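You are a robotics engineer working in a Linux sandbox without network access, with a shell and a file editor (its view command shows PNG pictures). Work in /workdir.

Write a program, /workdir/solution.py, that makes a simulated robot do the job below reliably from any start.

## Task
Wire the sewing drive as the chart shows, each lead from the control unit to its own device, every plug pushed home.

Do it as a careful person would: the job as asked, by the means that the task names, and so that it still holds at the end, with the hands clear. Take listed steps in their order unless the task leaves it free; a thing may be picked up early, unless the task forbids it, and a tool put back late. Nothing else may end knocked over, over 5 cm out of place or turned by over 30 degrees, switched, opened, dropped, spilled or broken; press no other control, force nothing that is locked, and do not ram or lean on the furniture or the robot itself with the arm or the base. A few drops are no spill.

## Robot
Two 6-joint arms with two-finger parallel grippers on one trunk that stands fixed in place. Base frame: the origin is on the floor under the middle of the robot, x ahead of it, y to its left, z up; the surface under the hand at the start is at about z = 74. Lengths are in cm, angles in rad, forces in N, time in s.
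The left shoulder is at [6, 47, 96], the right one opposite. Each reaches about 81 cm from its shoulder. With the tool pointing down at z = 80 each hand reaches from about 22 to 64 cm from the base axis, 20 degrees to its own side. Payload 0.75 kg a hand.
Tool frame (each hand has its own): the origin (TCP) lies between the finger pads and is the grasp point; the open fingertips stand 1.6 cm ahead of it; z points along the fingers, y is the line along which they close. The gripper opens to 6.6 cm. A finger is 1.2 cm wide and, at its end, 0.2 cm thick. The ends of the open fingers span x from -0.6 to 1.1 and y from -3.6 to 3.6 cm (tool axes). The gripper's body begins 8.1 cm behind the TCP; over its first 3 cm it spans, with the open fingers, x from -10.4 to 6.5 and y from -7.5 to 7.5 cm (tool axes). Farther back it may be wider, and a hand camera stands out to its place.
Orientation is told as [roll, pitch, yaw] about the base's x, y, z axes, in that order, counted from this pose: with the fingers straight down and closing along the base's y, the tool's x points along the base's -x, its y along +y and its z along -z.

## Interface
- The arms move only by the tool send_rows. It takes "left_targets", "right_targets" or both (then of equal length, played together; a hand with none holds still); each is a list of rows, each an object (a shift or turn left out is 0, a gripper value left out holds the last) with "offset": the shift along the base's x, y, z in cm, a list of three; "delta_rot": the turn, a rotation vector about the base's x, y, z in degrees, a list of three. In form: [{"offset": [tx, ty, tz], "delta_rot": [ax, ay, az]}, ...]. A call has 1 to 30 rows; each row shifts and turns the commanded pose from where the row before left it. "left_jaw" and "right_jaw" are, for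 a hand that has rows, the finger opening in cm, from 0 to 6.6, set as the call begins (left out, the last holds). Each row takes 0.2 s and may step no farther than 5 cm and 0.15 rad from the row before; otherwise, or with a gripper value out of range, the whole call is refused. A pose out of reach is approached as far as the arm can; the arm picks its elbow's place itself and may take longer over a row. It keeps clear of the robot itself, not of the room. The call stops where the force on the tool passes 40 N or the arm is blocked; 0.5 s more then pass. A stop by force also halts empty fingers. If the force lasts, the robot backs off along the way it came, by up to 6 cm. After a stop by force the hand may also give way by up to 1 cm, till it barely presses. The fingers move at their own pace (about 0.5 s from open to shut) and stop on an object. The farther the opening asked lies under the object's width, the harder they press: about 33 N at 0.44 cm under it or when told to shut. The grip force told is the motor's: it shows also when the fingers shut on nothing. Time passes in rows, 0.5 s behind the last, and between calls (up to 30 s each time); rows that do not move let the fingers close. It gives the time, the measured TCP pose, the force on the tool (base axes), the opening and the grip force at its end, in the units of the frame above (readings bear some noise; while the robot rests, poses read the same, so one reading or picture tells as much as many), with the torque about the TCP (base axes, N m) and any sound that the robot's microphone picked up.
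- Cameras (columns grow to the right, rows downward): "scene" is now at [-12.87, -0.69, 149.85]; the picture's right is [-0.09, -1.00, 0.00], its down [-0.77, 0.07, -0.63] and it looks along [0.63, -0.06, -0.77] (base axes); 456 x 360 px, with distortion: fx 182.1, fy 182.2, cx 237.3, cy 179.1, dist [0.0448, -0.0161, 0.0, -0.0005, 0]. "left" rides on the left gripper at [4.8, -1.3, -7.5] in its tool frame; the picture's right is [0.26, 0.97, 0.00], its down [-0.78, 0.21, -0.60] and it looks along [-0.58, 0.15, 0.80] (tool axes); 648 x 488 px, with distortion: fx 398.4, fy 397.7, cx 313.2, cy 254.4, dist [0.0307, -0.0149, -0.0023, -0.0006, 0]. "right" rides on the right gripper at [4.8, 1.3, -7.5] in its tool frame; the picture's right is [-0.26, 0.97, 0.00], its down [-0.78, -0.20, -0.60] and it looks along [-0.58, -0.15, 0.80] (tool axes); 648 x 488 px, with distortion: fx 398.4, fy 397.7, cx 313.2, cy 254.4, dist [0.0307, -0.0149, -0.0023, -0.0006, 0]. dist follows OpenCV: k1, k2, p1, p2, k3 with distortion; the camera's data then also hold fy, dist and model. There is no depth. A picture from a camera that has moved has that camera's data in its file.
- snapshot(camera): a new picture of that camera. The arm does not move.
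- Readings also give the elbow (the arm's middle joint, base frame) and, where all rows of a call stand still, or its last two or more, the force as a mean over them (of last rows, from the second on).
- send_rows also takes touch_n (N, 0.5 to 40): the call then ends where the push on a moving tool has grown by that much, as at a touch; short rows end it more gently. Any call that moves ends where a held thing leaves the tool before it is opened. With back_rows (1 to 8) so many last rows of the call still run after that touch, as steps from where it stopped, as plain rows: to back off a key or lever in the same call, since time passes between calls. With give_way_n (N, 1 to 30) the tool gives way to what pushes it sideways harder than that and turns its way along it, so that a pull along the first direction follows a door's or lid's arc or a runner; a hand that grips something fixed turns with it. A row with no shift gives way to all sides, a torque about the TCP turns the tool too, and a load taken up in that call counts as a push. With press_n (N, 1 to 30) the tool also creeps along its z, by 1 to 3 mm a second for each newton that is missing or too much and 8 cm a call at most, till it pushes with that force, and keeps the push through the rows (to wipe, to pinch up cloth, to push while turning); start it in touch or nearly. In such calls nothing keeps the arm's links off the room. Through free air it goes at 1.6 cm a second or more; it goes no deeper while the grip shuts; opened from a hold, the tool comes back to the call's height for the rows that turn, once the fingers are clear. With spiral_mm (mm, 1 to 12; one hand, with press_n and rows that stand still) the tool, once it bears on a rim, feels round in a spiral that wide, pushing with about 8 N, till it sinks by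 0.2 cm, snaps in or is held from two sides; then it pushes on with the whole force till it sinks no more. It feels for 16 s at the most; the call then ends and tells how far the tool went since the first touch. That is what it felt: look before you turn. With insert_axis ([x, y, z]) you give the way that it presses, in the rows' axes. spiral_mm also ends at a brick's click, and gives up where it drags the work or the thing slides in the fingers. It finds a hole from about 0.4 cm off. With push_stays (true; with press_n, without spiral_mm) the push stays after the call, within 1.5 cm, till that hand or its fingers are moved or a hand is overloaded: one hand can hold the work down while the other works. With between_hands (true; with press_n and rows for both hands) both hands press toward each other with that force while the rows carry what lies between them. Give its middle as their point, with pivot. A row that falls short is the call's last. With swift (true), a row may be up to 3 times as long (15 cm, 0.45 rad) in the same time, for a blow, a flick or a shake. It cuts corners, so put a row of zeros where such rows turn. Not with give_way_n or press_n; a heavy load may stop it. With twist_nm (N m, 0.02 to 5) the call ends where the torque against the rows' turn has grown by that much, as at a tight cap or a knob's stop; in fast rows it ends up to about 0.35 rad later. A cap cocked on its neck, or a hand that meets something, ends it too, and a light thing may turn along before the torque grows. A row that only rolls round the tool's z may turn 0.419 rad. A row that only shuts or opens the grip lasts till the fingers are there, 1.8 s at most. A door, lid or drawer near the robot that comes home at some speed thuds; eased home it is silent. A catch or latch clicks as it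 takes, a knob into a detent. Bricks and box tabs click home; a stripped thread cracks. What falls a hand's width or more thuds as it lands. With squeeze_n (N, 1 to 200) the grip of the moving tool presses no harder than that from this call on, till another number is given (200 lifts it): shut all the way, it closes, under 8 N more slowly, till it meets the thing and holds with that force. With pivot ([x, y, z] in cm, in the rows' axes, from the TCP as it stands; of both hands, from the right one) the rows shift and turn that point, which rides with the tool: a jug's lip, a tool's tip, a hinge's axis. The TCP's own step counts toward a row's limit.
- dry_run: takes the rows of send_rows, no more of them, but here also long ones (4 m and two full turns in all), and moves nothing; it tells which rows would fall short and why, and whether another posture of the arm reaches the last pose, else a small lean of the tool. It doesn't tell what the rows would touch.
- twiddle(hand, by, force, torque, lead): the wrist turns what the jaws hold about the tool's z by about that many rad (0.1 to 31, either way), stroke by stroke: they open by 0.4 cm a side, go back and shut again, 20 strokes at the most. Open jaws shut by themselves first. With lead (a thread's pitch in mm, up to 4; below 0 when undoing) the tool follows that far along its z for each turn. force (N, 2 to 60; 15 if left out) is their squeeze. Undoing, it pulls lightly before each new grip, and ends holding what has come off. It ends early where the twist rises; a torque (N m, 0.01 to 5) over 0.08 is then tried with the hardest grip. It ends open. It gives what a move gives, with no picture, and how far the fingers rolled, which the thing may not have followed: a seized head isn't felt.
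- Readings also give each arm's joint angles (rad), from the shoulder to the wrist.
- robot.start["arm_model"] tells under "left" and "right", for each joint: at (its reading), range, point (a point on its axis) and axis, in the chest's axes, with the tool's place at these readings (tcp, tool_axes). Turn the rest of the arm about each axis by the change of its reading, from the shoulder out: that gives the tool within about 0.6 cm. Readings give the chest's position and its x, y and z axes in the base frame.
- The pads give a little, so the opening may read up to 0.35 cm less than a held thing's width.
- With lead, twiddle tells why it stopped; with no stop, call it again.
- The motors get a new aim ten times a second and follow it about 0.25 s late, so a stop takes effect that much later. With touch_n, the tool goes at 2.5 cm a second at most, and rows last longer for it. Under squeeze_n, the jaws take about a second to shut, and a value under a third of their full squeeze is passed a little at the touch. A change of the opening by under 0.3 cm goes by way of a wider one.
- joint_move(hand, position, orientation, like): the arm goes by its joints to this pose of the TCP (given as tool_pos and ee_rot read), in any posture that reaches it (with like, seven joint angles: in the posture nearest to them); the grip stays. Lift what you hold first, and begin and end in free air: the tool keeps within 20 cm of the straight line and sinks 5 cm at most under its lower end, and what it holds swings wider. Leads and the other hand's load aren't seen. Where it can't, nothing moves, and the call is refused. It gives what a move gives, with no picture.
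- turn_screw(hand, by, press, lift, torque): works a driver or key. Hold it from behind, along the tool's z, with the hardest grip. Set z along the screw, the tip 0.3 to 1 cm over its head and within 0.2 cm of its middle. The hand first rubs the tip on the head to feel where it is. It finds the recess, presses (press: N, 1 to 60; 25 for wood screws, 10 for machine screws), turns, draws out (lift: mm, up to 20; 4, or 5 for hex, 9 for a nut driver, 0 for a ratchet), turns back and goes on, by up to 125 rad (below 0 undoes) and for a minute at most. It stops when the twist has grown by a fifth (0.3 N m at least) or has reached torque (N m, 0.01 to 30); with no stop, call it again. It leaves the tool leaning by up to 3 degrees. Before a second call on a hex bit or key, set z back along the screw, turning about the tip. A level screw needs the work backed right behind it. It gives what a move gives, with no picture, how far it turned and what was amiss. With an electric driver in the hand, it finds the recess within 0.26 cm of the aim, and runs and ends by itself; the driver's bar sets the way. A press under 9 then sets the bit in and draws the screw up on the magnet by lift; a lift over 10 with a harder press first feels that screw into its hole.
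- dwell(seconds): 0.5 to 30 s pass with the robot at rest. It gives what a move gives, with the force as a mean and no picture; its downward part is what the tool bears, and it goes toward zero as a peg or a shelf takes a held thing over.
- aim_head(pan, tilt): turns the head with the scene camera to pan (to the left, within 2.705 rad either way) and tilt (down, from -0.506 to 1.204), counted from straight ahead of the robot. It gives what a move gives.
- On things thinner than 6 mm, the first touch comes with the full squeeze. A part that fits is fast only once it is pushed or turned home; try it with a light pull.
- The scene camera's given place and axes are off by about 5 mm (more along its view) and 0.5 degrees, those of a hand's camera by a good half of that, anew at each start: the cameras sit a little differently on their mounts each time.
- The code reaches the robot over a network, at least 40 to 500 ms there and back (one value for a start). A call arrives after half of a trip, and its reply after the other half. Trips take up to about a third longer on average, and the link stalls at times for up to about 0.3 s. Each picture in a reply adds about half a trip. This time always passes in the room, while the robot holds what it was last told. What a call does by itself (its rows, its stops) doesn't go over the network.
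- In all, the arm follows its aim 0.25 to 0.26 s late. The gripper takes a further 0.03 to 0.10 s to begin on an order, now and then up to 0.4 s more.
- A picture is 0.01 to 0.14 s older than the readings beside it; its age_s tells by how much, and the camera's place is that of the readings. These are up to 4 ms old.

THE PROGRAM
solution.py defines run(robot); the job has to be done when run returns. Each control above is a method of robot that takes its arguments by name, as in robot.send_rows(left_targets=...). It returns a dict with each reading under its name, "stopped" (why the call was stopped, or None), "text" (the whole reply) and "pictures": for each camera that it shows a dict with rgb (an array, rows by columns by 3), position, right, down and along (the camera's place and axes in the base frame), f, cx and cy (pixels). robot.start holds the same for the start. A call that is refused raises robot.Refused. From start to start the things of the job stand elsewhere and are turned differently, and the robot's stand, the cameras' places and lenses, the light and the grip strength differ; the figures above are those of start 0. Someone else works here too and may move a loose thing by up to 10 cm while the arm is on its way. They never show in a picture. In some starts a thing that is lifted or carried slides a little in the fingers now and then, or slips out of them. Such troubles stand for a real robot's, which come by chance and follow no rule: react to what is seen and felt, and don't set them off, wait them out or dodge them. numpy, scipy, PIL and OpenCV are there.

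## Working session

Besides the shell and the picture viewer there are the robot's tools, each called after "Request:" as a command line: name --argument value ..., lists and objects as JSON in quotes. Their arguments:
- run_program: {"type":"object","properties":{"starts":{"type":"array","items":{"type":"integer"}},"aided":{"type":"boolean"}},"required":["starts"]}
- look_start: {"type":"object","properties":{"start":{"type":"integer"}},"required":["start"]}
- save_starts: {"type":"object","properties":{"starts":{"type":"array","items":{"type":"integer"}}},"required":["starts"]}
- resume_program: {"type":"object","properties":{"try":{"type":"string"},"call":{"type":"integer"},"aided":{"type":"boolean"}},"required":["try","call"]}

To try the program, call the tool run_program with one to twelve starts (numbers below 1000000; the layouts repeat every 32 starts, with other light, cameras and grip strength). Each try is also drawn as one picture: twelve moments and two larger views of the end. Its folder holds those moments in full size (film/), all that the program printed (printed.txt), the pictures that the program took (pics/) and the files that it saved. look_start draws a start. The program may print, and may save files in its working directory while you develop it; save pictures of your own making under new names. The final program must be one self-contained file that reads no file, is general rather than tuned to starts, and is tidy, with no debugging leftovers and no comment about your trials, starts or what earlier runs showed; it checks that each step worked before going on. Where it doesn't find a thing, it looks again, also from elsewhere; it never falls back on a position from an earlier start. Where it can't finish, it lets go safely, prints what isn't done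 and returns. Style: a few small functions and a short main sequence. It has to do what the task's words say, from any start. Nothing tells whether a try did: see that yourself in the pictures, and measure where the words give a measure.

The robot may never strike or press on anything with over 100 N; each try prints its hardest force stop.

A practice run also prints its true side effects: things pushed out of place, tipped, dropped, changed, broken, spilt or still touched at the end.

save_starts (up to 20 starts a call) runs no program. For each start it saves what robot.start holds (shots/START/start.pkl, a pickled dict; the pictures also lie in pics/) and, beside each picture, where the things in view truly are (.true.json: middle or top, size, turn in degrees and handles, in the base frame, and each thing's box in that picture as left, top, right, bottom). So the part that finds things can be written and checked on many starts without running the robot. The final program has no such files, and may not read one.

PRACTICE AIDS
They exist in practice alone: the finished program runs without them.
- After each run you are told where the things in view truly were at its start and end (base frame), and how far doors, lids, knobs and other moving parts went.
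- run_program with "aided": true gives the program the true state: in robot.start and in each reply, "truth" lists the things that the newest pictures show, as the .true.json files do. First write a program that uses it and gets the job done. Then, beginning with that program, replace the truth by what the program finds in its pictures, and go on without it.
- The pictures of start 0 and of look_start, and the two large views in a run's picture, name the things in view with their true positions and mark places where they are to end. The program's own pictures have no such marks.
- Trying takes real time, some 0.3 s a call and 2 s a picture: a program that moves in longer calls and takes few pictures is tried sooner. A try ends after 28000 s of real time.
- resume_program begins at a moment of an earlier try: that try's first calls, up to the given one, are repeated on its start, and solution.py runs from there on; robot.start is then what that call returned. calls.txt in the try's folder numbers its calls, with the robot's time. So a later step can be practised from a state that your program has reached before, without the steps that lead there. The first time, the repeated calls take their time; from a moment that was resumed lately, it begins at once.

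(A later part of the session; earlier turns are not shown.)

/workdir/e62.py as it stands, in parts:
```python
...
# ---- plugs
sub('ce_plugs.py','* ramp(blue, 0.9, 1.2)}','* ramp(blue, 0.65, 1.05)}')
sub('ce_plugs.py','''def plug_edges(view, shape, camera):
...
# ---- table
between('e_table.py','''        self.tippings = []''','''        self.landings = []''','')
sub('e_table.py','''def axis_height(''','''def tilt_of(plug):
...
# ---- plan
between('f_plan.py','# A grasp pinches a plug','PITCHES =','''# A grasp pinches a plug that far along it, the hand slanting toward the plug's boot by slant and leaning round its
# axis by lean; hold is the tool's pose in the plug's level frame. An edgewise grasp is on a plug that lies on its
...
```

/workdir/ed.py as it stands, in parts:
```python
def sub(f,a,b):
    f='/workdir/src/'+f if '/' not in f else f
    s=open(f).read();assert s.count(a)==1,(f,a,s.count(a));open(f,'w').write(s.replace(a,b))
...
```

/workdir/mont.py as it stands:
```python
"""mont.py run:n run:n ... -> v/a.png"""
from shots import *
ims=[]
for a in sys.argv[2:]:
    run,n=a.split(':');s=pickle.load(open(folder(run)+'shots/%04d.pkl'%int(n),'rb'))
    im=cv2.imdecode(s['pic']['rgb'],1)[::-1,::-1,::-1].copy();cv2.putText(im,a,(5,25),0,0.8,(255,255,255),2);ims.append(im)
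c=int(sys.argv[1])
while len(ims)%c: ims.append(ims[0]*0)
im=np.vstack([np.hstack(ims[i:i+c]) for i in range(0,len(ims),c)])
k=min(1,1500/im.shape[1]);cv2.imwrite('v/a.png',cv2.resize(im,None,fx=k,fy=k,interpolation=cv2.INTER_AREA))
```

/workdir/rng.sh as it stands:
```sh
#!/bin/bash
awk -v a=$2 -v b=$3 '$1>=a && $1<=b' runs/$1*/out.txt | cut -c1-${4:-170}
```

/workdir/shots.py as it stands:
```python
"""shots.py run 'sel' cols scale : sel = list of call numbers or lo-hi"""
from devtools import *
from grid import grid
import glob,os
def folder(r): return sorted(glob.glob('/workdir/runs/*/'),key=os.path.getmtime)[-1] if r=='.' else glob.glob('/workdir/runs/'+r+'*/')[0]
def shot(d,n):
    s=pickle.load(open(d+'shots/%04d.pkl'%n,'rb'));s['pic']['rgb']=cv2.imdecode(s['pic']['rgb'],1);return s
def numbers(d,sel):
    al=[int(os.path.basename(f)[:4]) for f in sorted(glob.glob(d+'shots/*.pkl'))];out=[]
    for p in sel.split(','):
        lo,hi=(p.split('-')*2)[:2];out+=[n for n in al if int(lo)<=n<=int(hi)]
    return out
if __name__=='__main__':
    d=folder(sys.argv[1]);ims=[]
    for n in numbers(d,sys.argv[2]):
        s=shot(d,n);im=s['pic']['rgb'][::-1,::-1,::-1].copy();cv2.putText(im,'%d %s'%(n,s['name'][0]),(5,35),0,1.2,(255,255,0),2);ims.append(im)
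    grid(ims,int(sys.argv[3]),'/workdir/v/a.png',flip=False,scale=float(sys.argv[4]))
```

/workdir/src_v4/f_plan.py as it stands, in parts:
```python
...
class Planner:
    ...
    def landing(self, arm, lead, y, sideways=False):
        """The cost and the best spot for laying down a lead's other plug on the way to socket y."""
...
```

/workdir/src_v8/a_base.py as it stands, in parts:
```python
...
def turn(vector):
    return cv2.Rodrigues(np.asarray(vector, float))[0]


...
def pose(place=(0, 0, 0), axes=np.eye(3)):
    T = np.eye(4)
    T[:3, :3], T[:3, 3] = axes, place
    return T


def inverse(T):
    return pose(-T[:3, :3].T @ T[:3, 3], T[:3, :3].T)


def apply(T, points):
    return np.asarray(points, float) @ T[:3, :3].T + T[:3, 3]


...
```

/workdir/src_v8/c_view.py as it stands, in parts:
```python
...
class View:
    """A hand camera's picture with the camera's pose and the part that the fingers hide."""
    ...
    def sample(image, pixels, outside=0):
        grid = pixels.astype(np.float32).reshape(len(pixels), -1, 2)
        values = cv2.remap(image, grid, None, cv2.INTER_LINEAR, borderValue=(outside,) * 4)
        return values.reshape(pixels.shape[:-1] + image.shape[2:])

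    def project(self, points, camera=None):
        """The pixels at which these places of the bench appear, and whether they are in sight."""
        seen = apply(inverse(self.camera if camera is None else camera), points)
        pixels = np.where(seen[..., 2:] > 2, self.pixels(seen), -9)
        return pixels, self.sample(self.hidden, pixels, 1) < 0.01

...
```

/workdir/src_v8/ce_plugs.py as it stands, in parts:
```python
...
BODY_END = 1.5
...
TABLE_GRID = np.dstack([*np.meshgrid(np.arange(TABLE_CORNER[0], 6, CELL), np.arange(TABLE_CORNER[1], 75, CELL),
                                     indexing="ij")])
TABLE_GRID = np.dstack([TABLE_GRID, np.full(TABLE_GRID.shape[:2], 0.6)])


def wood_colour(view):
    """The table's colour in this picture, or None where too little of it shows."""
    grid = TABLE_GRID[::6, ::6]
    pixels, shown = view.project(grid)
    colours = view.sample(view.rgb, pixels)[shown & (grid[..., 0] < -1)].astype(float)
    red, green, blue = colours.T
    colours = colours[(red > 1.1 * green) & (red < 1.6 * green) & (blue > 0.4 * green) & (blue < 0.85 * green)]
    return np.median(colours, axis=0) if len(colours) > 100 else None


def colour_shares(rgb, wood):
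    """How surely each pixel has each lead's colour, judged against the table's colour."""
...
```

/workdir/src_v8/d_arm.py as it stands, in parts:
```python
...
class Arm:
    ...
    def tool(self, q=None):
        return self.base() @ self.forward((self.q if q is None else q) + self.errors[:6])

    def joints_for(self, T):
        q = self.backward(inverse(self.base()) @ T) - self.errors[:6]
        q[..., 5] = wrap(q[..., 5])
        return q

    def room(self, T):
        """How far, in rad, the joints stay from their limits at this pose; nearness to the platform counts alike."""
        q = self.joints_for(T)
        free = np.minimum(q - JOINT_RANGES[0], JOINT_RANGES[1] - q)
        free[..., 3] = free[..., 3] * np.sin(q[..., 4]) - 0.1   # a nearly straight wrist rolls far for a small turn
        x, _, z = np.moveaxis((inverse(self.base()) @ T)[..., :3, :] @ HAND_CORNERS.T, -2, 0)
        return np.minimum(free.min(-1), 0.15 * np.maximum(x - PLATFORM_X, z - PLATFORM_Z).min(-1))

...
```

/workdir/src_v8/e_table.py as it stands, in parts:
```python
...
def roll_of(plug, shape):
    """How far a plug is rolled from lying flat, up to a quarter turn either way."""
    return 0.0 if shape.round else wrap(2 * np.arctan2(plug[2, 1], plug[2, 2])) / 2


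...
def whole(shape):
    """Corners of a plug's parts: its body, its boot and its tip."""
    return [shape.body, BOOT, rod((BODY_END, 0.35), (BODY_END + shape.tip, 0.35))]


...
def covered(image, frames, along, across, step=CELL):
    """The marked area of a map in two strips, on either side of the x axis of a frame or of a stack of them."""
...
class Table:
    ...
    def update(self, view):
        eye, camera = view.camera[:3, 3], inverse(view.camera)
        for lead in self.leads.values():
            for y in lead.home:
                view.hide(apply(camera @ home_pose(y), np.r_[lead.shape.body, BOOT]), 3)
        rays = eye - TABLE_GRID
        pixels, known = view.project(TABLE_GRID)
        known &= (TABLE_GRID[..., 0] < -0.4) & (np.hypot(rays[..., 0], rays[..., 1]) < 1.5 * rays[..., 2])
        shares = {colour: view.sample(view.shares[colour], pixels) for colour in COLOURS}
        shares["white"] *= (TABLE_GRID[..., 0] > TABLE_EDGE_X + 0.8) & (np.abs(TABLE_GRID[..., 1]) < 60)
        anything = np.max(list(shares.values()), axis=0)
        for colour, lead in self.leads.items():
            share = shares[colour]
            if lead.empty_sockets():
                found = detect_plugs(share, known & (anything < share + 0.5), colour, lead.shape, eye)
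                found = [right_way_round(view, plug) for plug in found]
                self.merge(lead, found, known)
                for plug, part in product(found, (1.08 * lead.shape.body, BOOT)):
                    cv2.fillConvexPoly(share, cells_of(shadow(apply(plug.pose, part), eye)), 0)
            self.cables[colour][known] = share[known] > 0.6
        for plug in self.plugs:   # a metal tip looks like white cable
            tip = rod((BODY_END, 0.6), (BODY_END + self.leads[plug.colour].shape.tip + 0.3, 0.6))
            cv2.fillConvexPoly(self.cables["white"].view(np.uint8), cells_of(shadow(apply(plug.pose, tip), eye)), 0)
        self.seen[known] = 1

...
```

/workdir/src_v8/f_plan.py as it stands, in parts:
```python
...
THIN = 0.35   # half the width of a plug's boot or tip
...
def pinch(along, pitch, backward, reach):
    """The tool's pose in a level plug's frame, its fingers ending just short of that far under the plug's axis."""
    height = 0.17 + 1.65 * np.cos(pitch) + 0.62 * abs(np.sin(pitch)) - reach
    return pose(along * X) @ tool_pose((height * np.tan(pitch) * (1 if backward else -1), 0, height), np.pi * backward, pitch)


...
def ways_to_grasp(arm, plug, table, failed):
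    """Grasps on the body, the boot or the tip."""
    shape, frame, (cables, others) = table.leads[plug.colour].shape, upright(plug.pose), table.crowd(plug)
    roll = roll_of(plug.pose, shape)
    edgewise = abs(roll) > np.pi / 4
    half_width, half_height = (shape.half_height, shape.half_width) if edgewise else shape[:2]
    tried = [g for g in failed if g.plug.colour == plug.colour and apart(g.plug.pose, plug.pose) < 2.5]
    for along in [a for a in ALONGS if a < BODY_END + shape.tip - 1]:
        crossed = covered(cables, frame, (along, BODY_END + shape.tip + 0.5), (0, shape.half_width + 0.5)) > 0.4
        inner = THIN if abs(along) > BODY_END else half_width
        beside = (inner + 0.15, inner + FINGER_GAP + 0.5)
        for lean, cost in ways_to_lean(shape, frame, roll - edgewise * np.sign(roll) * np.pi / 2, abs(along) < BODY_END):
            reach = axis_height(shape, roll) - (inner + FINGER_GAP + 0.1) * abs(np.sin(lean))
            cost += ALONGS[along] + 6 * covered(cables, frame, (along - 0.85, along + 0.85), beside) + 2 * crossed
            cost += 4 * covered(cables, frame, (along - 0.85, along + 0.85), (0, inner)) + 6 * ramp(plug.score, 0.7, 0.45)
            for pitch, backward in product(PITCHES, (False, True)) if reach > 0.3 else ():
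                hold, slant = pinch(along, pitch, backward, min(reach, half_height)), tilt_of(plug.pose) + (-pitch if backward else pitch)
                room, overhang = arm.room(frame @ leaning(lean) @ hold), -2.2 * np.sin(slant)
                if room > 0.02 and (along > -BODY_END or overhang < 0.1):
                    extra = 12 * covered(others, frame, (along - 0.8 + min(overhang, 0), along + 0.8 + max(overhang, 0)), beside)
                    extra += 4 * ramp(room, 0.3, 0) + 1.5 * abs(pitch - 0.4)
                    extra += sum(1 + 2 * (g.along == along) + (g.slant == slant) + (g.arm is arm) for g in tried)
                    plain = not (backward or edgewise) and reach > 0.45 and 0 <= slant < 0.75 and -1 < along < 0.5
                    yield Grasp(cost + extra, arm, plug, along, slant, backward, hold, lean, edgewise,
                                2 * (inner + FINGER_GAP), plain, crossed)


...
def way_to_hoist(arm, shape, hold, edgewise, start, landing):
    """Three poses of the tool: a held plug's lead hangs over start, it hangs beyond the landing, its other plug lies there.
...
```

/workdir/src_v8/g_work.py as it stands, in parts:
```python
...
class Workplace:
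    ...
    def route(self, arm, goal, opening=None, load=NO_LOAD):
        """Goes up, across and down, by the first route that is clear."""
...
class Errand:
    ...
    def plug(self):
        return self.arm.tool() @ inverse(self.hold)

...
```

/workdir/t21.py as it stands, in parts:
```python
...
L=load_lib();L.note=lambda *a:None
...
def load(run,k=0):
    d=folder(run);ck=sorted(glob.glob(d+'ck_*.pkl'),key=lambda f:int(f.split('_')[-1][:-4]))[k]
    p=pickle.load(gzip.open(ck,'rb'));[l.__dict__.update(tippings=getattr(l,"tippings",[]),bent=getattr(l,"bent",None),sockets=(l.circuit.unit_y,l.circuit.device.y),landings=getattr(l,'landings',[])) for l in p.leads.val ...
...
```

```bash
cd /workdir && cat > t52.py <<'EOF'
from t21 import *
def sim(run,ck,side,colour,plug,along,pitch,landing,here):
    p=pickle.load(gzip.open(folder(run)+'ck_%d.pkl'%ck,'rb'));a=p.arms[side];lead=p.leads[colour];sh=lead.shape
    hold=L.pinch(along,np.radians(pitch),False,sh.half_height)
    T=L.pose((plug[0],plug[1],sh.half_height),L.turn(np.radians(plug[2])*L.Z))
    a.q=a.joints_for(T@hold);a.opening=1.4
    spot=L.pose((landing[0],landing[1],sh.half_height),L.turn(np.radians(landing[2])*L.Z))
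    here=T[:3,3].copy();here[0]=np.clip(here[0],-17,-11)
    for start in np.linspace(here,spot[:3,3],6):
        way=L.way_to_hoist(a,sh,hold,False,start,spot)
        if a.room(way).min()>0.05: break
    paths=[];a.follow=lambda path,**k: paths.append(path)
    p.route(a,way[0],load=L.apply(L.inverse(hold),np.concatenate(L.whole(sh))))
    row=0;prev=a.tool()
    for T in paths[0]:
        st=L.gap(T,prev);q=a.joints_for(T);bend=abs(q[2]-a.joints_for(prev)[2])
        row+=int(max(np.linalg.norm(st[:3])/4.9,np.linalg.norm(st[3:])/.145,bend/.03))+1;prev=T
        if row<=22: print(row,T[:3,3].round(1),'z',T[:3,2].round(2),q.round(2),'room %.2f'%a.room(T))
sim('029_start66',563,1,'white',(-16.6,9.2,93),-0.1,40,(-17,-40,-75),0)
print()
sim('029_start78',475,1,'red',(-17.7,-19.3,82),-2.35,0,(-17,-26,-90),0)
print()
sim('029_start78',511,1,'red',(-20.9,-20.2,107),.35,35,(-17,-6,-99),0)
EOF
python t52.py
```

```text
1 [-16.5   8.3   3.7] z [-0.04  0.64 -0.76] [ 0.95  0.38  0.87  0.82  0.64 -1.18] room 0.28
2 [-16.5   8.4   5.5] z [-0.04  0.64 -0.76] [ 0.95  0.41  0.87  0.79  0.67 -1.14] room 0.31
3 [-16.5   8.4   7.3] z [-0.04  0.64 -0.76] [ 0.95  0.45  0.87  0.76  0.69 -1.11] room 0.32
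4 [-16.5   8.3   9.2] z [-0.04  0.64 -0.76] [ 0.95  0.48  0.87  0.74  0.72 -1.07] room 0.32
5 [-16.5   8.2  11. ] z [-0.03  0.64 -0.77] [ 0.95  0.52  0.87  0.71  0.75 -1.04] room 0.32
6 [-16.5   7.9  12.2] z [-0.01  0.62 -0.78] [ 0.95  0.55  0.88  0.63  0.76 -0.95] room 0.33
7 [-16.4   7.5  13.4] z [ 0.02  0.6  -0.8 ] [ 0.96  0.57  0.88  0.55  0.78 -0.86] room 0.33
8 [-16.2   7.2  14.6] z [ 0.05  0.58 -0.81] [ 0.97  0.6   0.87  0.48  0.79 -0.77] room 0.32
9 [-16.1   6.8  15.8] z [ 0.08  0.56 -0.83] [ 0.98  0.62  0.87  0.41  0.81 -0.69] room 0.32
10 [-15.9   6.5  17. ] z [ 0.12  0.54 -0.83] [ 0.98  0.65  0.87  0.34  0.83 -0.61] room 0.32
11 [-15.6   6.2  18.2] z [ 0.15  0.52 -0.84] [ 0.99  0.67  0.86  0.28  0.85 -0.53] room 0.31
12 [-15.4   5.9  19.4] z [ 0.19  0.51 -0.84] [ 1.    0.69  0.85  0.21  0.86 -0.46] room 0.30
13 [-15.1   5.6  20.6] z [ 0.23  0.49 -0.84] [ 1.01  0.71  0.85  0.15  0.88 -0.39] room 0.30
14 [-14.8   5.3  21.8] z [ 0.27  0.48 -0.84] [ 1.01  0.73  0.84  0.09  0.89 -0.32] room 0.29
15 [-14.5   5.   23. ] z [ 0.31  0.46 -0.83] [ 1.02  0.74  0.84  0.03  0.9  -0.26] room 0.29
16 [-14.2   4.7  24.2] z [ 0.35  0.45 -0.82] [ 1.03  0.76  0.83 -0.03  0.91 -0.19] room 0.28
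17 [-13.9   4.4  25.4] z [ 0.39  0.44 -0.81] [ 1.04  0.78  0.83 -0.08  0.92 -0.13] room 0.28
18 [-13.6   4.2  26.6] z [ 0.43  0.43 -0.79] [ 1.05  0.79  0.83 -0.14  0.92 -0.07] room 0.28
19 [-13.3   3.9  27.8] z [ 0.47  0.42 -0.77] [ 1.05  0.81  0.83 -0.2   0.93 -0.01] room 0.28
20 [-13.    3.7  29. ] z [ 0.51  0.42 -0.75] [ 1.06  0.82  0.83 -0.25  0.93  0.06] room 0.28
21 [-12.7   3.5  30.2] z [ 0.55  0.41 -0.73] [ 1.07  0.84  0.83 -0.31  0.92  0.12] room 0.28
22 [-12.5   3.2  31.4] z [ 0.59  0.41 -0.7 ] [ 1.08  0.86  0.84 -0.37  0.92  0.18] room 0.29

1 [-17.9 -21.5   3.7] z [ 0. -0. -1.] [ 0.7   1.09  2.11 -0.07  0.53 -0.77] room 0.33
2 [-17.8 -21.4   5.5] z [ 0. -0. -1.] [ 0.7   1.14  2.1  -0.07  0.6  -0.77] room 0.40
3 [-17.8 -21.4   7.3] z [ 0. -0. -1.] [ 0.7   1.2   2.09 -0.07  0.66 -0.77] room 0.46
4 [-17.8 -21.5   9.2] z [ 0. -0. -1.] [ 0.7   1.25  2.07 -0.07  0.73 -0.77] room 0.53
5 [-18.  -21.6  11. ] z [ 0. -0. -1.] [ 0.7   1.31  2.06 -0.07  0.79 -0.77] room 0.59
6 [-18.2 -21.5  12.9] z [-0.04  0.05 -1.  ] [ 0.67  1.35  2.04  0.01  0.87 -0.81] room 0.65
7 [-18.4 -21.3  14.8] z [-0.08  0.1  -0.99] [ 0.64  1.39  2.02  0.08  0.93 -0.84] room 0.61
8 [-18.5 -20.9  16.6] z [-0.11  0.16 -0.98] [ 0.6   1.43  1.99  0.15  1.   -0.87] room 0.57
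9 [-18.6 -20.6  18.5] z [-0.13  0.22 -0.97] [ 0.57  1.46  1.97  0.22  1.06 -0.9 ] room 0.54
10 [-18.6 -20.1  20.4] z [-0.15  0.29 -0.95] [ 0.54  1.48  1.94  0.29  1.11 -0.93] room 0.52
11 [-18.6 -19.6  22.3] z [-0.17  0.36 -0.92] [ 0.51  1.51  1.92  0.37  1.16 -0.95] room 0.49
12 [-18.5 -19.1  24.1] z [-0.18  0.43 -0.89] [ 0.47  1.53  1.9   0.44  1.2  -0.98] room 0.47
13 [-18.3 -18.6  26. ] z [-0.18  0.5  -0.85] [ 0.44  1.55  1.88  0.52  1.23 -1.01] room 0.45
14 [-18.1 -18.2  27.9] z [-0.18  0.57 -0.8 ] [ 0.41  1.57  1.86  0.6   1.26 -1.04] room 0.43
15 [-17.8 -17.8  29.8] z [-0.17  0.64 -0.75] [ 0.38  1.58  1.85  0.68  1.29 -1.08] room 0.42
16 [-17.6 -17.4  31.7] z [-0.16  0.7  -0.69] [ 0.34  1.6   1.83  0.76  1.31 -1.11] room 0.40
17 [-17.3 -17.2  33.5] z [-0.15  0.76 -0.63] [ 0.31  1.61  1.83  0.84  1.33 -1.16] room 0.39
18 [-17.  -17.1  35.4] z [-0.13  0.82 -0.56] [ 0.28  1.62  1.82  0.92  1.35 -1.21] room 0.38
19 [-16.7 -17.1  37.3] z [-0.11  0.87 -0.49] [ 0.25  1.64  1.82  1.01  1.36 -1.26] room 0.36
20 [-16.4 -17.2  39.2] z [-0.09  0.91 -0.41] [ 0.21  1.65  1.82  1.09  1.38 -1.31] room 0.35
21 [-16.3 -17.4  41.1] z [-0.07  0.94 -0.33] [ 0.18  1.67  1.83  1.18  1.4  -1.37] room 0.33
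22 [-16.2 -17.8  42.9] z [-0.05  0.97 -0.25] [ 0.15  1.68  1.83  1.26  1.42 -1.44] room 0.32

1 [-20.6 -20.4   3.4] z [-0.17  0.56 -0.81] [ 0.37  1.02  2.27  1.13  0.64 -2.62] room 0.38
2 [-20.4 -20.2   4.9] z [-0.17  0.56 -0.81] [ 0.37  1.08  2.27  1.07  0.67 -2.55] room 0.40
3 [-20.4 -20.2   6.4] z [-0.17  0.57 -0.81] [ 0.37  1.14  2.27  1.01  0.7  -2.47] room 0.40
4 [-20.5 -20.2   8. ] z [-0.17  0.56 -0.81] [ 0.37  1.2   2.27  0.95  0.73 -2.39] room 0.43
5 [-20.6 -20.4   9.5] z [-0.17  0.56 -0.81] [ 0.37  1.26  2.26  0.89  0.76 -2.31] room 0.44
6 [-20.8 -20.7  11. ] z [-0.17  0.55 -0.82] [ 0.37  1.32  2.26  0.82  0.79 -2.22] room 0.44
8 [-19.5 -19.9  13. ] z [-0.15  0.57 -0.81] [ 0.38  1.35  2.21  0.8   0.83 -2.14] room 0.49
10 [-18.3 -19.2  14.9] z [-0.13  0.59 -0.8 ] [ 0.38  1.38  2.16  0.79  0.87 -2.06] room 0.54
12 [-17.2 -18.5  16.9] z [-0.12  0.6  -0.79] [ 0.38  1.4   2.11  0.78  0.91 -1.99] room 0.59
14 [-16.3 -17.9  18.8] z [-0.1   0.62 -0.78] [ 0.38  1.42  2.06  0.77  0.94 -1.93] room 0.58
16 [-15.4 -17.3  20.8] z [-0.08  0.63 -0.77] [ 0.38  1.44  2.01  0.76  0.97 -1.86] room 0.56
18 [-14.7 -16.8  22.8] z [-0.07  0.65 -0.76] [ 0.39  1.45  1.96  0.75  1.01 -1.8 ] room 0.55
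20 [-14.1 -16.4  24.7] z [-0.06  0.66 -0.75] [ 0.39  1.47  1.91  0.74  1.03 -1.74] room 0.53
22 [-13.5 -16.   26.7] z [-0.04  0.67 -0.74] [ 0.39  1.48  1.86  0.74  1.06 -1.68] room 0.52
```

```bash
cd /workdir && python mont.py 3 029_start78:477 029_start78:495 029_start78:511 029_start78:540 029_start66:565 029_start66:584
```

```text
(no output)
```

View /workdir/v/a.png

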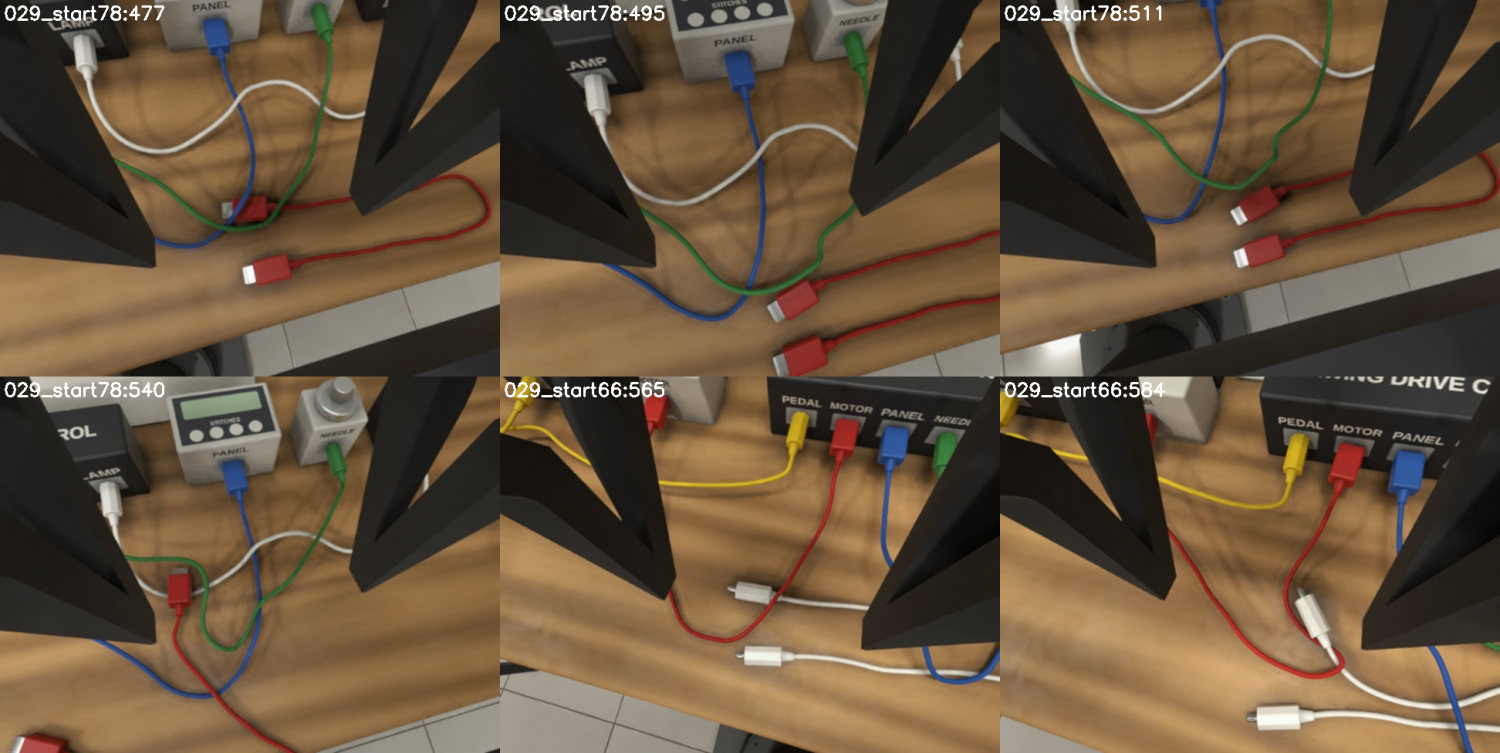

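```bash
cd /workdir && ./rng.sh 029_start65 518 560 170 | grep -v "plugs \[\|push\|look"; echo; ./rng.sh 029_start72 404 418 170; ./rng.sh 029_start72 566 582 170; echo;  ./rng.sh 029_start79 270 300 170 | grep -v "plugs \[\|push\|look"
```

```text
518 HOME white -39.50 PEEK done [ 8.  4. -8.] w(-1.5 -8.4 3.2 y0 t90) w(-1.6 -39.4 3.2 y-2 t89)
518 CHECKPOINT cpu 125
524 JOB left blue cost 19.1 grasp 7.3 -2.35 pitch 35  lean 0.0   crossed from (-10.0 14.4 0.7 yaw -100)  spot (-9.0 -17.0 0.7 yaw -59) landing (-17.0 2.0 0.7 yaw 84) to N
527 propped 0.49 [0.5  0.53 0.27 0.16 0.01 0.16 0.1  0.   0.12 0.46 0.4  0.14 0.51]
527 hover fit 0.49 [ 0.17 -0.17 -0.06  0.03 -1.17  4.65] roll 1 vs truth [ 0.11  0.07 -0.06] pitch 0.2 yaw 0.7
531 down [-0.25  0.16 -0.1   0.24  0.43  0.01]
532 width 0.54
533 hoist ['(-11.0 21.4 50.3 yaw -95) pitch 95', '(-15.9 12.8 50.3 yaw -95) pitch 95', '(-19.5 -22.4 29.0 yaw 84) pitch 80'] [0.51 0.43 0.34]
535 PEEK up [ 0. -1. -6.] b(-11.0 18.7 5.9 y95 t6) b(-9.9 20.0 53.5 y-94 t178)
537    TEXT heard: thud | stopped in row 13 (left hand): the held thing left the tool; the commanded pose is now the measured one
537 TROUBLE the left arm fell short: stopped in row 13 (left hand): the held thing left the tool; the commanded pose is now the measured one
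544 CHECKPOINT cpu 136
544 JOB right blue cost 3.8 grasp 0.3 -0.10 pitch 10  lean 0.0    from (-16.9 1.4 0.7 yaw 119)  spot False landing (-17.0 0.0 0.7 yaw 83) to -20.00
548 propped 0.63 [0.62 0.61 0.59 0.39 0.5  0.44 0.39 0.42 0.39 0.46 0.24 0.48 0.63]
548 hover fit 0.63 [ 0.08 -0.03 -0.07 -1.64 -1.55 -3.  ] roll 0 vs truth [-0.04  0.02 -0.07] pitch 2.2 yaw -2.0
552 down [ 0.39 -0.45 -0.2  -0.36  0.24 -0.73]
553 width 1.88
553 hoist ['(-16.7 0.8 52.4 yaw 83) pitch 95', '(-15.8 10.1 52.4 yaw 83) pitch 95', '(-19.6 -21.4 30.4 yaw -96) pitch 50'] [0.35 0.24 0.29]
555 PEEK up [ 8. 10.  2.] b(-15.6 2.0 52.0 y83 t170) b(-6.5 0.5 5.2 y-90 t15)
559 PEEK on [7. 7. 1.] b(-20.3 -20.2 30.9 y85 t130) b(-17.0 1.0 0.7 y-98 t90)

404    look left False (-25.9 10.9 18.0 yaw 179) jump [-0.05 -0.01  0.01  0.05  0.2   0.04] rt 718
407    look right True (-16.4 -33.4 17.2 yaw 179) jump [ 0.07  0.02 -0.02  0.02  0.03  0.02] rt 730
407    plugs [('g', '(-13.3 43.8 0.8 yaw 100)', 0.89), ('g', '(-10.0 48.0 0.8 yaw 109)', 0.86), ('w', '(-23.7 13.1 0.8 yaw 109)', 0.86), ('w', '(-20.2 14.1 0.8 yaw 109)',
407 JOB right white cost 4.8 grasp 3.2 -0.55 pitch 40  lean 0.0    from (-23.7 13.1 0.8 yaw 109)  spot False landing (-14.5 -36.0 0.8 yaw -72) to -8.40
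409    look right False (-23.7 11.4 3.4 yaw -70) jump [-0.03 -0.03 -0.03  0.11 -0.02 -0.1 ] rt 743
409 propped 0.33 [0.37 0.39 0.14 0.33]
409 hover fit 0.33 [-0.13 -0.07 -0.07 -1.23  1.37  3.26] roll 0 vs truth [-0.01  0.09 -0.02] pitch 0.6 yaw -0.7
409 TROUBLE the white plug is no longer where it was seen
417    look left False (-25.4 7.1 16.7 yaw -179) jump [-0.01 -0.01  0.04  0.09  0.08  0.1 ] rt 753
417 CHECKPOINT cpu 92
567    look left False (-26.2 11.0 16.9 yaw -179) jump [-0.03  0.   -0.    0.02 -0.08  0.05] rt 1039
570    look right True (-16.4 -33.6 17.0 yaw 179) jump [ 0.05  0.04 -0.01  0.04  0.06  0.03] rt 1046
570    plugs [('w', '(-23.7 13.1 0.8 yaw 109)', 0.9), ('w', '(-20.1 14.4 0.8 yaw 100)', 0.66)]
570 JOB right white cost 8.0 grasp 6.3 -0.10 pitch 40  lean 0.0    from (-23.7 13.1 0.8 yaw 109)  spot False landing (-14.5 -38.0 0.8 yaw -71) to -8.40
572    look right False (-24.0 11.7 3.4 yaw -70) jump [ 0.01  0.   -0.02  0.04 -0.06 -0.06] rt 1051
572 propped 0.20 [0.25 0.28 0.14 0.24]
572 hover fit 0.20 [0.05 0.1  0.01 0.09 0.33 1.68] roll 0 vs truth [ 0.08 -0.15  0.06] pitch -0.2 yaw 0.7
572 TROUBLE the white plug is no longer where it was seen
580    look left False (-25.4 7.8 16.9 yaw -179) jump [ 0.05 -0.04  0.02  0.15  0.2   0.08] rt 1061
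580 CHECKPOINT cpu 137

270 home fit red 4.20 0.91 [-0.09 -0.04  0.06 -0.11  0.5   1.24] vs truth [-0.06 -0.06  0.06] pitch 0.5 yaw 0.8
271 HOME red 4.20 PEEK done [ 9. 11. -5.] r(-1.6 4.1 3.2 y-178 t90) r(-1.6 22.5 3.2 y-1 t91)
271 CHECKPOINT cpu 69
275 JOB right white cost 3.0 grasp 2.3 -0.10 pitch 10  lean 0.0   crossed from (-11.5 2.6 0.8 yaw 59)  spot False landing (-12.0 -32.0 0.8 yaw -97) to -8.40
277 hover fit 0.95 [ 0.22  0.52  0.01 -0.31 -1.28  3.96] roll 0 vs truth [0.05 0.01 0.06] pitch -0.3 yaw -0.0
281 down [ 0.24  0.27  0.21  0.7  -0.28  0.18]
282 width 1.39
283 hoist ['(-14.2 -1.8 53.0 yaw 28) pitch 95', '(-10.6 -40.9 52.1 yaw -151) pitch 50', '(-6.3 -6.7 31.2 yaw -151) pitch 50'] [0.28 0.27 0.28]
286 PEEK up [5. 7. 4.] w(-12.6 -5.0 7.2 y-154 t7) w(-13.2 -1.0 53.7 y29 t176)
291 PEEK on [-5. -6. -1.] w(-12.7 -34.6 0.7 y-94 t90) w(-5.9 -6.4 30.3 y30 t130)
293 hold fit True 0.80 [-0.02 -0.02  0.02 -0.25 -2.15  0.27] vs truth [-0.02 -0.03 -0.04] pitch -5.1 yaw 0.5 1.37
293 TROUBLE the white plug sits too awkwardly in the fingers
294 put down (-9.0 -6.7 0.8 yaw 90)
```

```bash
cd /workdir && cat > t53.py <<'EOF'
from t21 import *
import t48
EOF
head -30 t48.py; cat mont.py; python mont.py 2 029_start72:409 029_start72:572
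```

```text
from t21 import *
import re
def view_of(s):
    v=L.View(s['pic'],s['camera'],s['mount'],s['opening'],4);v.shares=L.colour_shares(v.rgb,s['wood']);return v
P=r'from \(([-\d.]+) ([-\d.]+) ([-\d.]+) yaw (-?\d+)\)'
from itertools import product
FAN=np.array([[(d,y*(d-2.2),z*(d-2.2)) for y,z in product(np.linspace(-.6,.6,5),(-.4,0,.4))] for d in (3.3,3.55,3.8)])
rows=[]
for d in sorted(glob.glob('runs/02[4-7]_start*/')):
    for l in open(d+'out.txt'):
        if ' JOB ' in l: job=l
        if 'hover fit' in l and job.split()[3]=='white':
            x,y,z,yaw=map(float,re.search(P,job).groups())
            if z>2.5: continue
            n=int(l.split()[0]);g=np.array(re.search(r'\[([^\]]*)\]',l).group(1).split(),float)/[1,1,1,57,57,57]
            T=L.nudged(L.pose((x,y,z),L.turn(np.radians(yaw)*L.Z)),g)
            v=view_of(shot(d,n));r=[]
            for sign in (-1,1):
                px,shown=v.project(L.apply(T,FAN*[sign,1,1]));r+=[v.sample(v.shares['white'],px).max(1).mean(),shown.mean()]
            rows.append((r[0],'%s:%d'%(d[5:-1],n),' back ' in job,np.round(r,2),l.split()[3]))
rows.sort(key=lambda r:r[0])
print(len(rows))
for r in rows[:14]: print(*r[1:])
print('back');[print(*r[1:]) for r in rows if r[2]]
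"""mont.py run:n run:n ... -> v/a.png"""
from shots import *
ims=[]
for a in sys.argv[2:]:
    run,n=a.split(':');s=pickle.load(open(folder(run)+'shots/%04d.pkl'%int(n),'rb'))
    im=cv2.imdecode(s['pic']['rgb'],1)[::-1,::-1,::-1].copy();cv2.putText(im,a,(5,25),0,0.8,(255,255,255),2);ims.append(im)
c=int(sys.argv[1])
while len(ims)%c: ims.append(ims[0]*0)
im=np.vstack([np.hstack(ims[i:i+c]) for i in range(0,len(ims),c)])
k=min(1,1500/im.shape[1]);cv2.imwrite('v/a.png',cv2.resize(im,None,fx=k,fy=k,interpolation=cv2.INTER_AREA))
```

View /workdir/v/a.png

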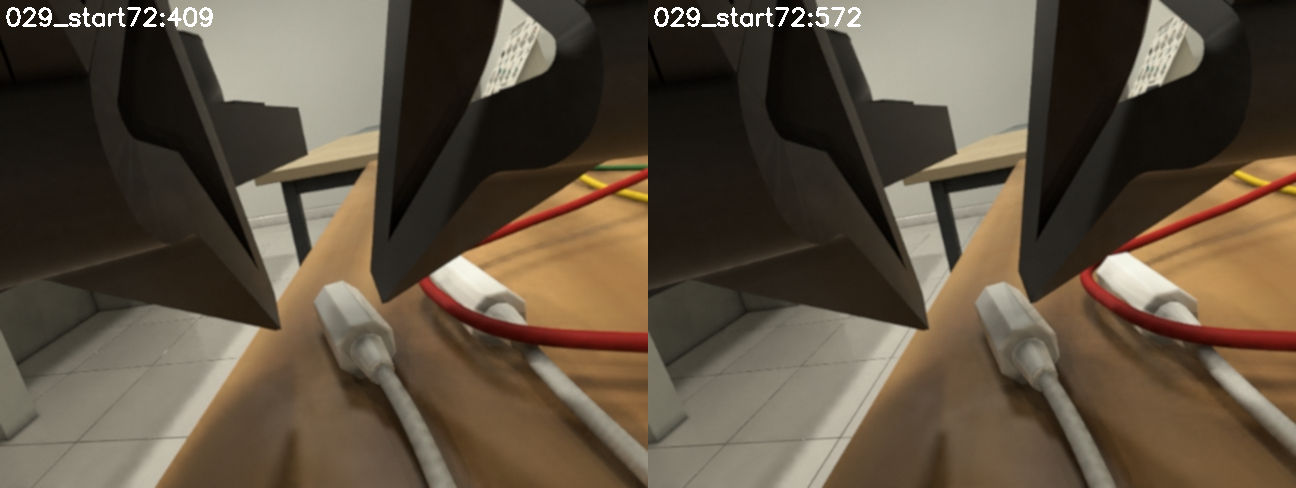

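```bash
cd /workdir && cat > t53.py <<'EOF'
from t21 import *
def view_of(s):
    v=L.View(s['pic'],s['camera'],s['mount'],s['opening'],4);v.shares=L.colour_shares(v.rgb,s['wood']);return v
ims=[]
for a in sys.argv[1:]:
    run,n=a.split(':');s=shot(folder(run),int(n));v=view_of(s);print(s['wood'])
    rgb=v.rgb[::-1,::-1]
    for (x,y) in [(350,310),(360,335),(340,330),(380,350),(372,360),(400,400),(470,285),(400,440),(300,380),(430,350)]:
        c=rgb[y,x].astype(float);r=(c+3)/(s['wood']+3);print((x,y),c,'u %.2f v %.2f blue %.2f'%(np.log(r[0]/r[1]),np.log(r[2]/r[1]),r[2]),v.shares['white'][::-1,::-1][y,x].round(2))
    ims.append(np.hstack([rgb[...,::-1],np.dstack([255*v.shares['white'][::-1,::-1]]*3).astype(np.uint8)]))
cv2.imwrite('v/a.png',np.vstack(ims))
EOF
python t53.py 029_start72:572
```

```text
[117. 101.  73.]
(350, 310) [129. 123. 111.] u -0.10 v 0.21 blue 1.50 0.38
(360, 335) [96. 91. 77.] u -0.09 v 0.15 blue 1.05 0.0
(340, 330) [103.  94.  80.] u -0.05 v 0.16 blue 1.09 0.0
(380, 350) [131. 128. 116.] u -0.12 v 0.22 blue 1.57 0.42
(372, 360) [99. 94. 82.] u -0.09 v 0.18 blue 1.12 0.16
(400, 400) [76. 69. 58.] u -0.05 v 0.15 blue 0.80 0.0
(470, 285) [219. 213. 196.] u -0.12 v 0.23 blue 2.62 0.57
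(400, 440) [87. 72. 57.] u 0.04 v 0.09 blue 0.79 0.0
(300, 380) [104.  80.  59.] u 0.11 v 0.02 blue 0.82 0.0
(430, 350) [103.  81.  59.] u 0.09 v 0.01 blue 0.82 0.0
```

View /workdir/v/a.png

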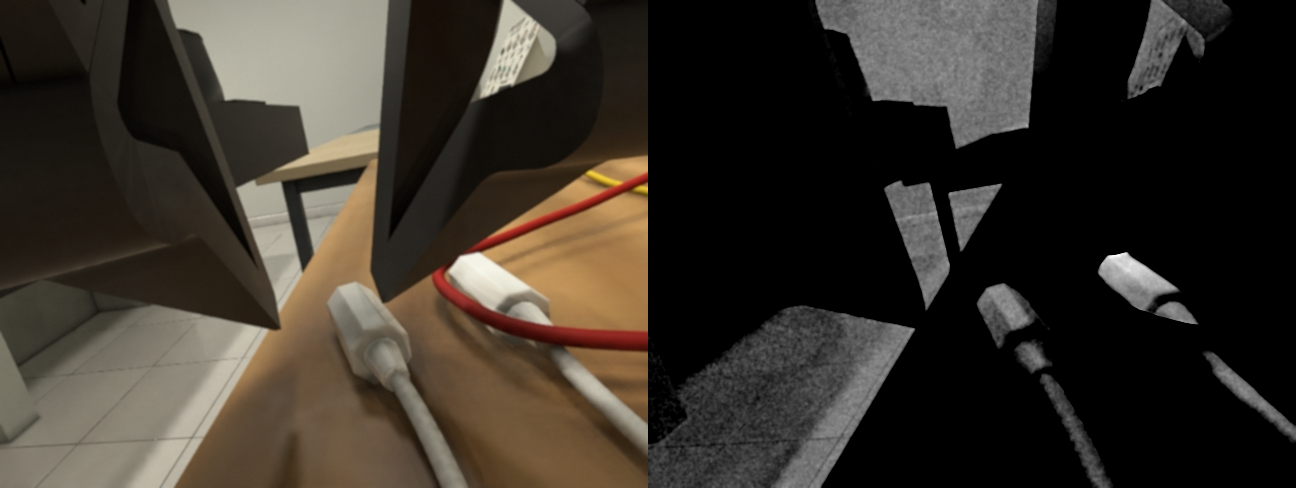

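```bash
cd /workdir && cat > t54.py <<'EOF'
from t21 import *
def wood2(view):
    grid=L.TABLE_GRID[::6,::6];pixels,shown=view.project(grid)
    c=view.sample(view.rgb,pixels)[shown&(grid[...,0]<-1)&(grid[...,0]>L.TABLE_EDGE_X+1.5)&(np.abs(grid[...,1])<58)].astype(float)
    r,g,b=c.T;c=c[(r>1.1*g)&(r<1.6*g)&(b>.4*g)&(b<.85*g)]
    return np.median(c,0) if len(c)>100 else None
for run in sys.argv[1:]:
    d=folder(run);R={'left':[],'right':[]}
    for f in sorted(glob.glob(d+'shots/*.pkl')):
        s=shot(d,int(f[-8:-4]));v=L.View(s['pic'],s['camera'],s['mount'],s['opening'],4)
        w=wood2(v);o=s['wood']
        R[s['name']].append([np.log(o[0]/o[1]),np.log(o[2]/o[1]),o[1],*([np.log(w[0]/w[1]),np.log(w[2]/w[1]),w[1]] if w is not None else [np.nan]*3)])
    for k,a in R.items():
        a=np.array(a);print(run,k,len(a),'none',np.isnan(a[:,3]).sum(),*['|'.join('%.2f'%x if abs(x)<5 else '%d'%x for x in np.nanpercentile(a[:,i],[0,50,100])) for i in range(6)])
EOF
python t54.py 029_start72 029_start66 029_start79 029_start68
```

```text
029_start72 left 55 none 5 0.12|0.35|0.39 -0.66|-0.57|-0.21 107|131|158 0.31|0.35|0.39 -0.66|-0.57|-0.52 108|131|153
029_start72 right 54 none 6 0.15|0.30|0.32 -0.53|-0.51|-0.32 99|115|135 0.25|0.29|0.33 -0.53|-0.50|-0.44 99|117|133
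029_start66 left 51 none 4 0.24|0.28|0.32 -0.51|-0.46|-0.39 93|117|143 0.25|0.28|0.32 -0.51|-0.45|-0.37 93|118|143
029_start66 right 62 none 5 0.25|0.32|0.35 -0.56|-0.50|-0.37 84|97|121 0.25|0.32|0.35 -0.55|-0.50|-0.36 84|97|127
029_start79 left 27 none 1 0.20|0.22|0.29 -0.47|-0.38|-0.30 102|132|153 0.21|0.23|0.30 -0.46|-0.39|-0.31 102|135|158
029_start79 right 78 none 8 0.26|0.29|0.32 -0.51|-0.47|-0.36 85|102|118 0.26|0.29|0.32 -0.51|-0.46|-0.36 85|102|118
029_start68 left 54 none 4 0.24|0.28|0.32 -0.50|-0.44|-0.36 110|135|161 0.25|0.27|0.32 -0.50|-0.44|-0.36 110|135|160
029_start68 right 59 none 5 0.25|0.28|0.34 -0.50|-0.44|-0.38 95|118|139 0.25|0.28|0.34 -0.50|-0.44|-0.38 95|119|140
```

```bash
cd /workdir && cat src/c_view.py | sed -n 1,75p; cat ed.py
```

```text
# ---------------------------------------------------------------- pictures

def slopes_of(image):
    return np.stack([cv2.Sobel(image, -1, 1, 0), cv2.Sobel(image, -1, 0, 1)], -1) / 8


class View:
    """A hand camera's picture with the camera's pose and the part that the fingers hide."""

    def __init__(self, picture, camera, mount, opening, margin=4):
        self.rgb, self.camera, self.mount, self.opening = picture["rgb"], camera, mount, opening
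        self.f = picture["f"]
        self.focal = np.array([self.f, picture.get("fy", self.f)])
        self.centre = np.array([picture["cx"], picture["cy"]])
        self.dist = picture.get("dist", np.zeros(5))
        self.hidden = np.zeros(self.rgb.shape[:2], np.float32)
        for side in (1, -1):
            for part in FINGER:
                self.hide(apply(inverse(mount), (part + opening / 2 * Y) * [1, side, 1]), margin)
        grey = cv2.cvtColor(self.rgb, cv2.COLOR_RGB2GRAY).astype(np.float32)
        sharp, level = cv2.GaussianBlur(grey, (0, 0), 0.9), cv2.GaussianBlur(grey, (0, 0), 2.5) + 25
        self.slopes = np.dstack([slopes_of(sharp), level])

    def pixels(self, seen):
        """Pixels of points given in the camera's frame."""
        flat = np.clip(seen[..., :2] / np.maximum(seen[..., 2:], 0.3), -1.6, 1.6)
        x, y = flat[..., 0], flat[..., 1]
        k1, k2, p1, p2, k3 = self.dist
        r2 = np.minimum(x * x + y * y, 1.5)
        grow = 1 + r2 * (k1 + r2 * (k2 + r2 * k3))
        bent = np.stack([x * grow + 2 * p1 * x * y + p2 * (r2 + 2 * x * x),
                         y * grow + p1 * (r2 + 2 * y * y) + 2 * p2 * x * y], -1)
        return bent * self.focal + self.centre

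    def hide(self, corners, margin):
        """Marks as hidden the convex body with these corners (camera frame)."""
        points = np.concatenate([(s * corners[:, None] + (1 - s) * corners).reshape(-1, 3) for s in (0, 0.2, 0.5)])
        points = points[(points[:, 2] > 0.8) & (np.abs(points[:, :2]).max(1) < 1.6 * points[:, 2])]
        if len(points):
            hull = cv2.convexHull(self.pixels(points).round().astype(np.int32))
            cv2.fillConvexPoly(self.hidden, hull, 1)
            cv2.polylines(self.hidden, [hull], True, 1, 2 * margin)

    @staticmethod
    def sample(image, pixels, outside=0):
        grid = pixels.astype(np.float32).reshape(len(pixels), -1, 2)
        values = cv2.remap(image, grid, None, cv2.INTER_LINEAR, borderValue=(outside,) * 4)
        return values.reshape(pixels.shape[:-1] + image.shape[2:])

    def project(self, points, camera=None):
        """The pixels at which these places of the bench appear, and whether they are in sight."""
        seen = apply(inverse(self.camera if camera is None else camera), points)
        pixels = np.where(seen[..., 2:] > 2, self.pixels(seen), -9)
        return pixels, self.sample(self.hidden, pixels, 1) < 0.01

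    def edges_in_picture(self, edges, camera):
        """Each edge point in the camera's frame, its pixel, and the picture's normal there."""
        axes = camera[:3, :3]
        seen = apply(inverse(camera), edges[:, :3])
        at = self.pixels(seen)
        normal = unit(self.pixels(seen + 0.02 * edges[:, 3:6] @ axes) - at)[:, ::-1] * [1, -1]
        side = ((self.pixels(seen + 0.02 * edges[:, 6:9] @ axes) - at) * normal).sum(1)
        return seen, at, normal * np.sign(side)[:, None]


def fit_edges(view, camera, edges_from, slopes, expected, stiffness, gates):
    """Moves the camera's pose till a model's edges lie on the picture's.

    slopes holds the x and y slopes of an image and the level that they are measured against.
    The pose is drawn toward the expected one. Returns the pose, the information that the
    picture gives on it, and how well each edge point was matched.
    """
    for gate in gates:
        edges = edges_from(camera)
        if len(edges) < 8:
def sub(f,a,b):
    f='/workdir/src/'+f if '/' not in f else f
    s=open(f).read();assert s.count(a)==1,(f,a,s.count(a));open(f,'w').write(s.replace(a,b))
def between(f,a,b,new):
    p='/workdir/src/'+f;s=open(p).read();assert s.count(a)==1,(a,s.count(a));i=s.index(a);j=s.index(b,i);open(p,'w').write(s[:i]+new+s[j:])
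```

```bash
cd /workdir && cat > e63.py <<'EOF'
from ed import sub, between
sub('ce_plugs.py','''TABLE_GRID = np.dstack([TABLE_GRID, np.full(TABLE_GRID.shape[:2], 0.6)])
''','''TABLE_GRID = np.dstack([TABLE_GRID, np.full(TABLE_GRID.shape[:2], 0.6)])
ON_TABLE = (TABLE_GRID[..., 0] > TABLE_EDGE_X + 0.8) & (np.abs(TABLE_GRID[..., 1]) < 60)
''')
sub('ce_plugs.py','[shown & (grid[..., 0] < -1)].astype(float)','[shown & ON_TABLE[::6, ::6] & (grid[..., 0] < -1)].astype(float)')
sub('e_table.py','''shares["white"] *= (TABLE_GRID[..., 0] > TABLE_EDGE_X + 0.8) & (np.abs(TABLE_GRID[..., 1]) < 60)''','''shares["white"] *= ON_TABLE''')
sub('f_plan.py','''        inner = THIN if abs(along) > BODY_END else half_width
''','''        hooked = covered(loops, frame, (-BODY_END - 2, along + 0.85), (0, shape.half_width + 1)) > 0.5
        inner = THIN if abs(along) > BODY_END else half_width
''')
sub('f_plan.py','''    roll = roll_of(plug.pose, shape)
    edgewise''','''    roll, loops = roll_of(plug.pose, shape), np.float32(cables > 1)
    edgewise''')
sub('f_plan.py','''beside) + 2 * crossed
''','''beside) + 2 * crossed + 3 * hooked
''')
EOF
python e63.py && python t21.py 029_start66 | head -4
```

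```text
029_start66 base [-51.27  -3.11 -73.88]
  2s r red 9.6 g0.1 a-0.1 p20 (-7.0 -7.9 y109) spot (-12.0 2.9 y29) land (-14.5 -24.0 y-95)
  4s l red 1.7 g0.3 a-0.1 p35 (-12.0 2.9 y29) to 4.2 land (-10.0 38.0 y63)
  0s l red 0.4 g0.3 a-0.1 p10 (-10.0 38.0 y63) to 22.5
```

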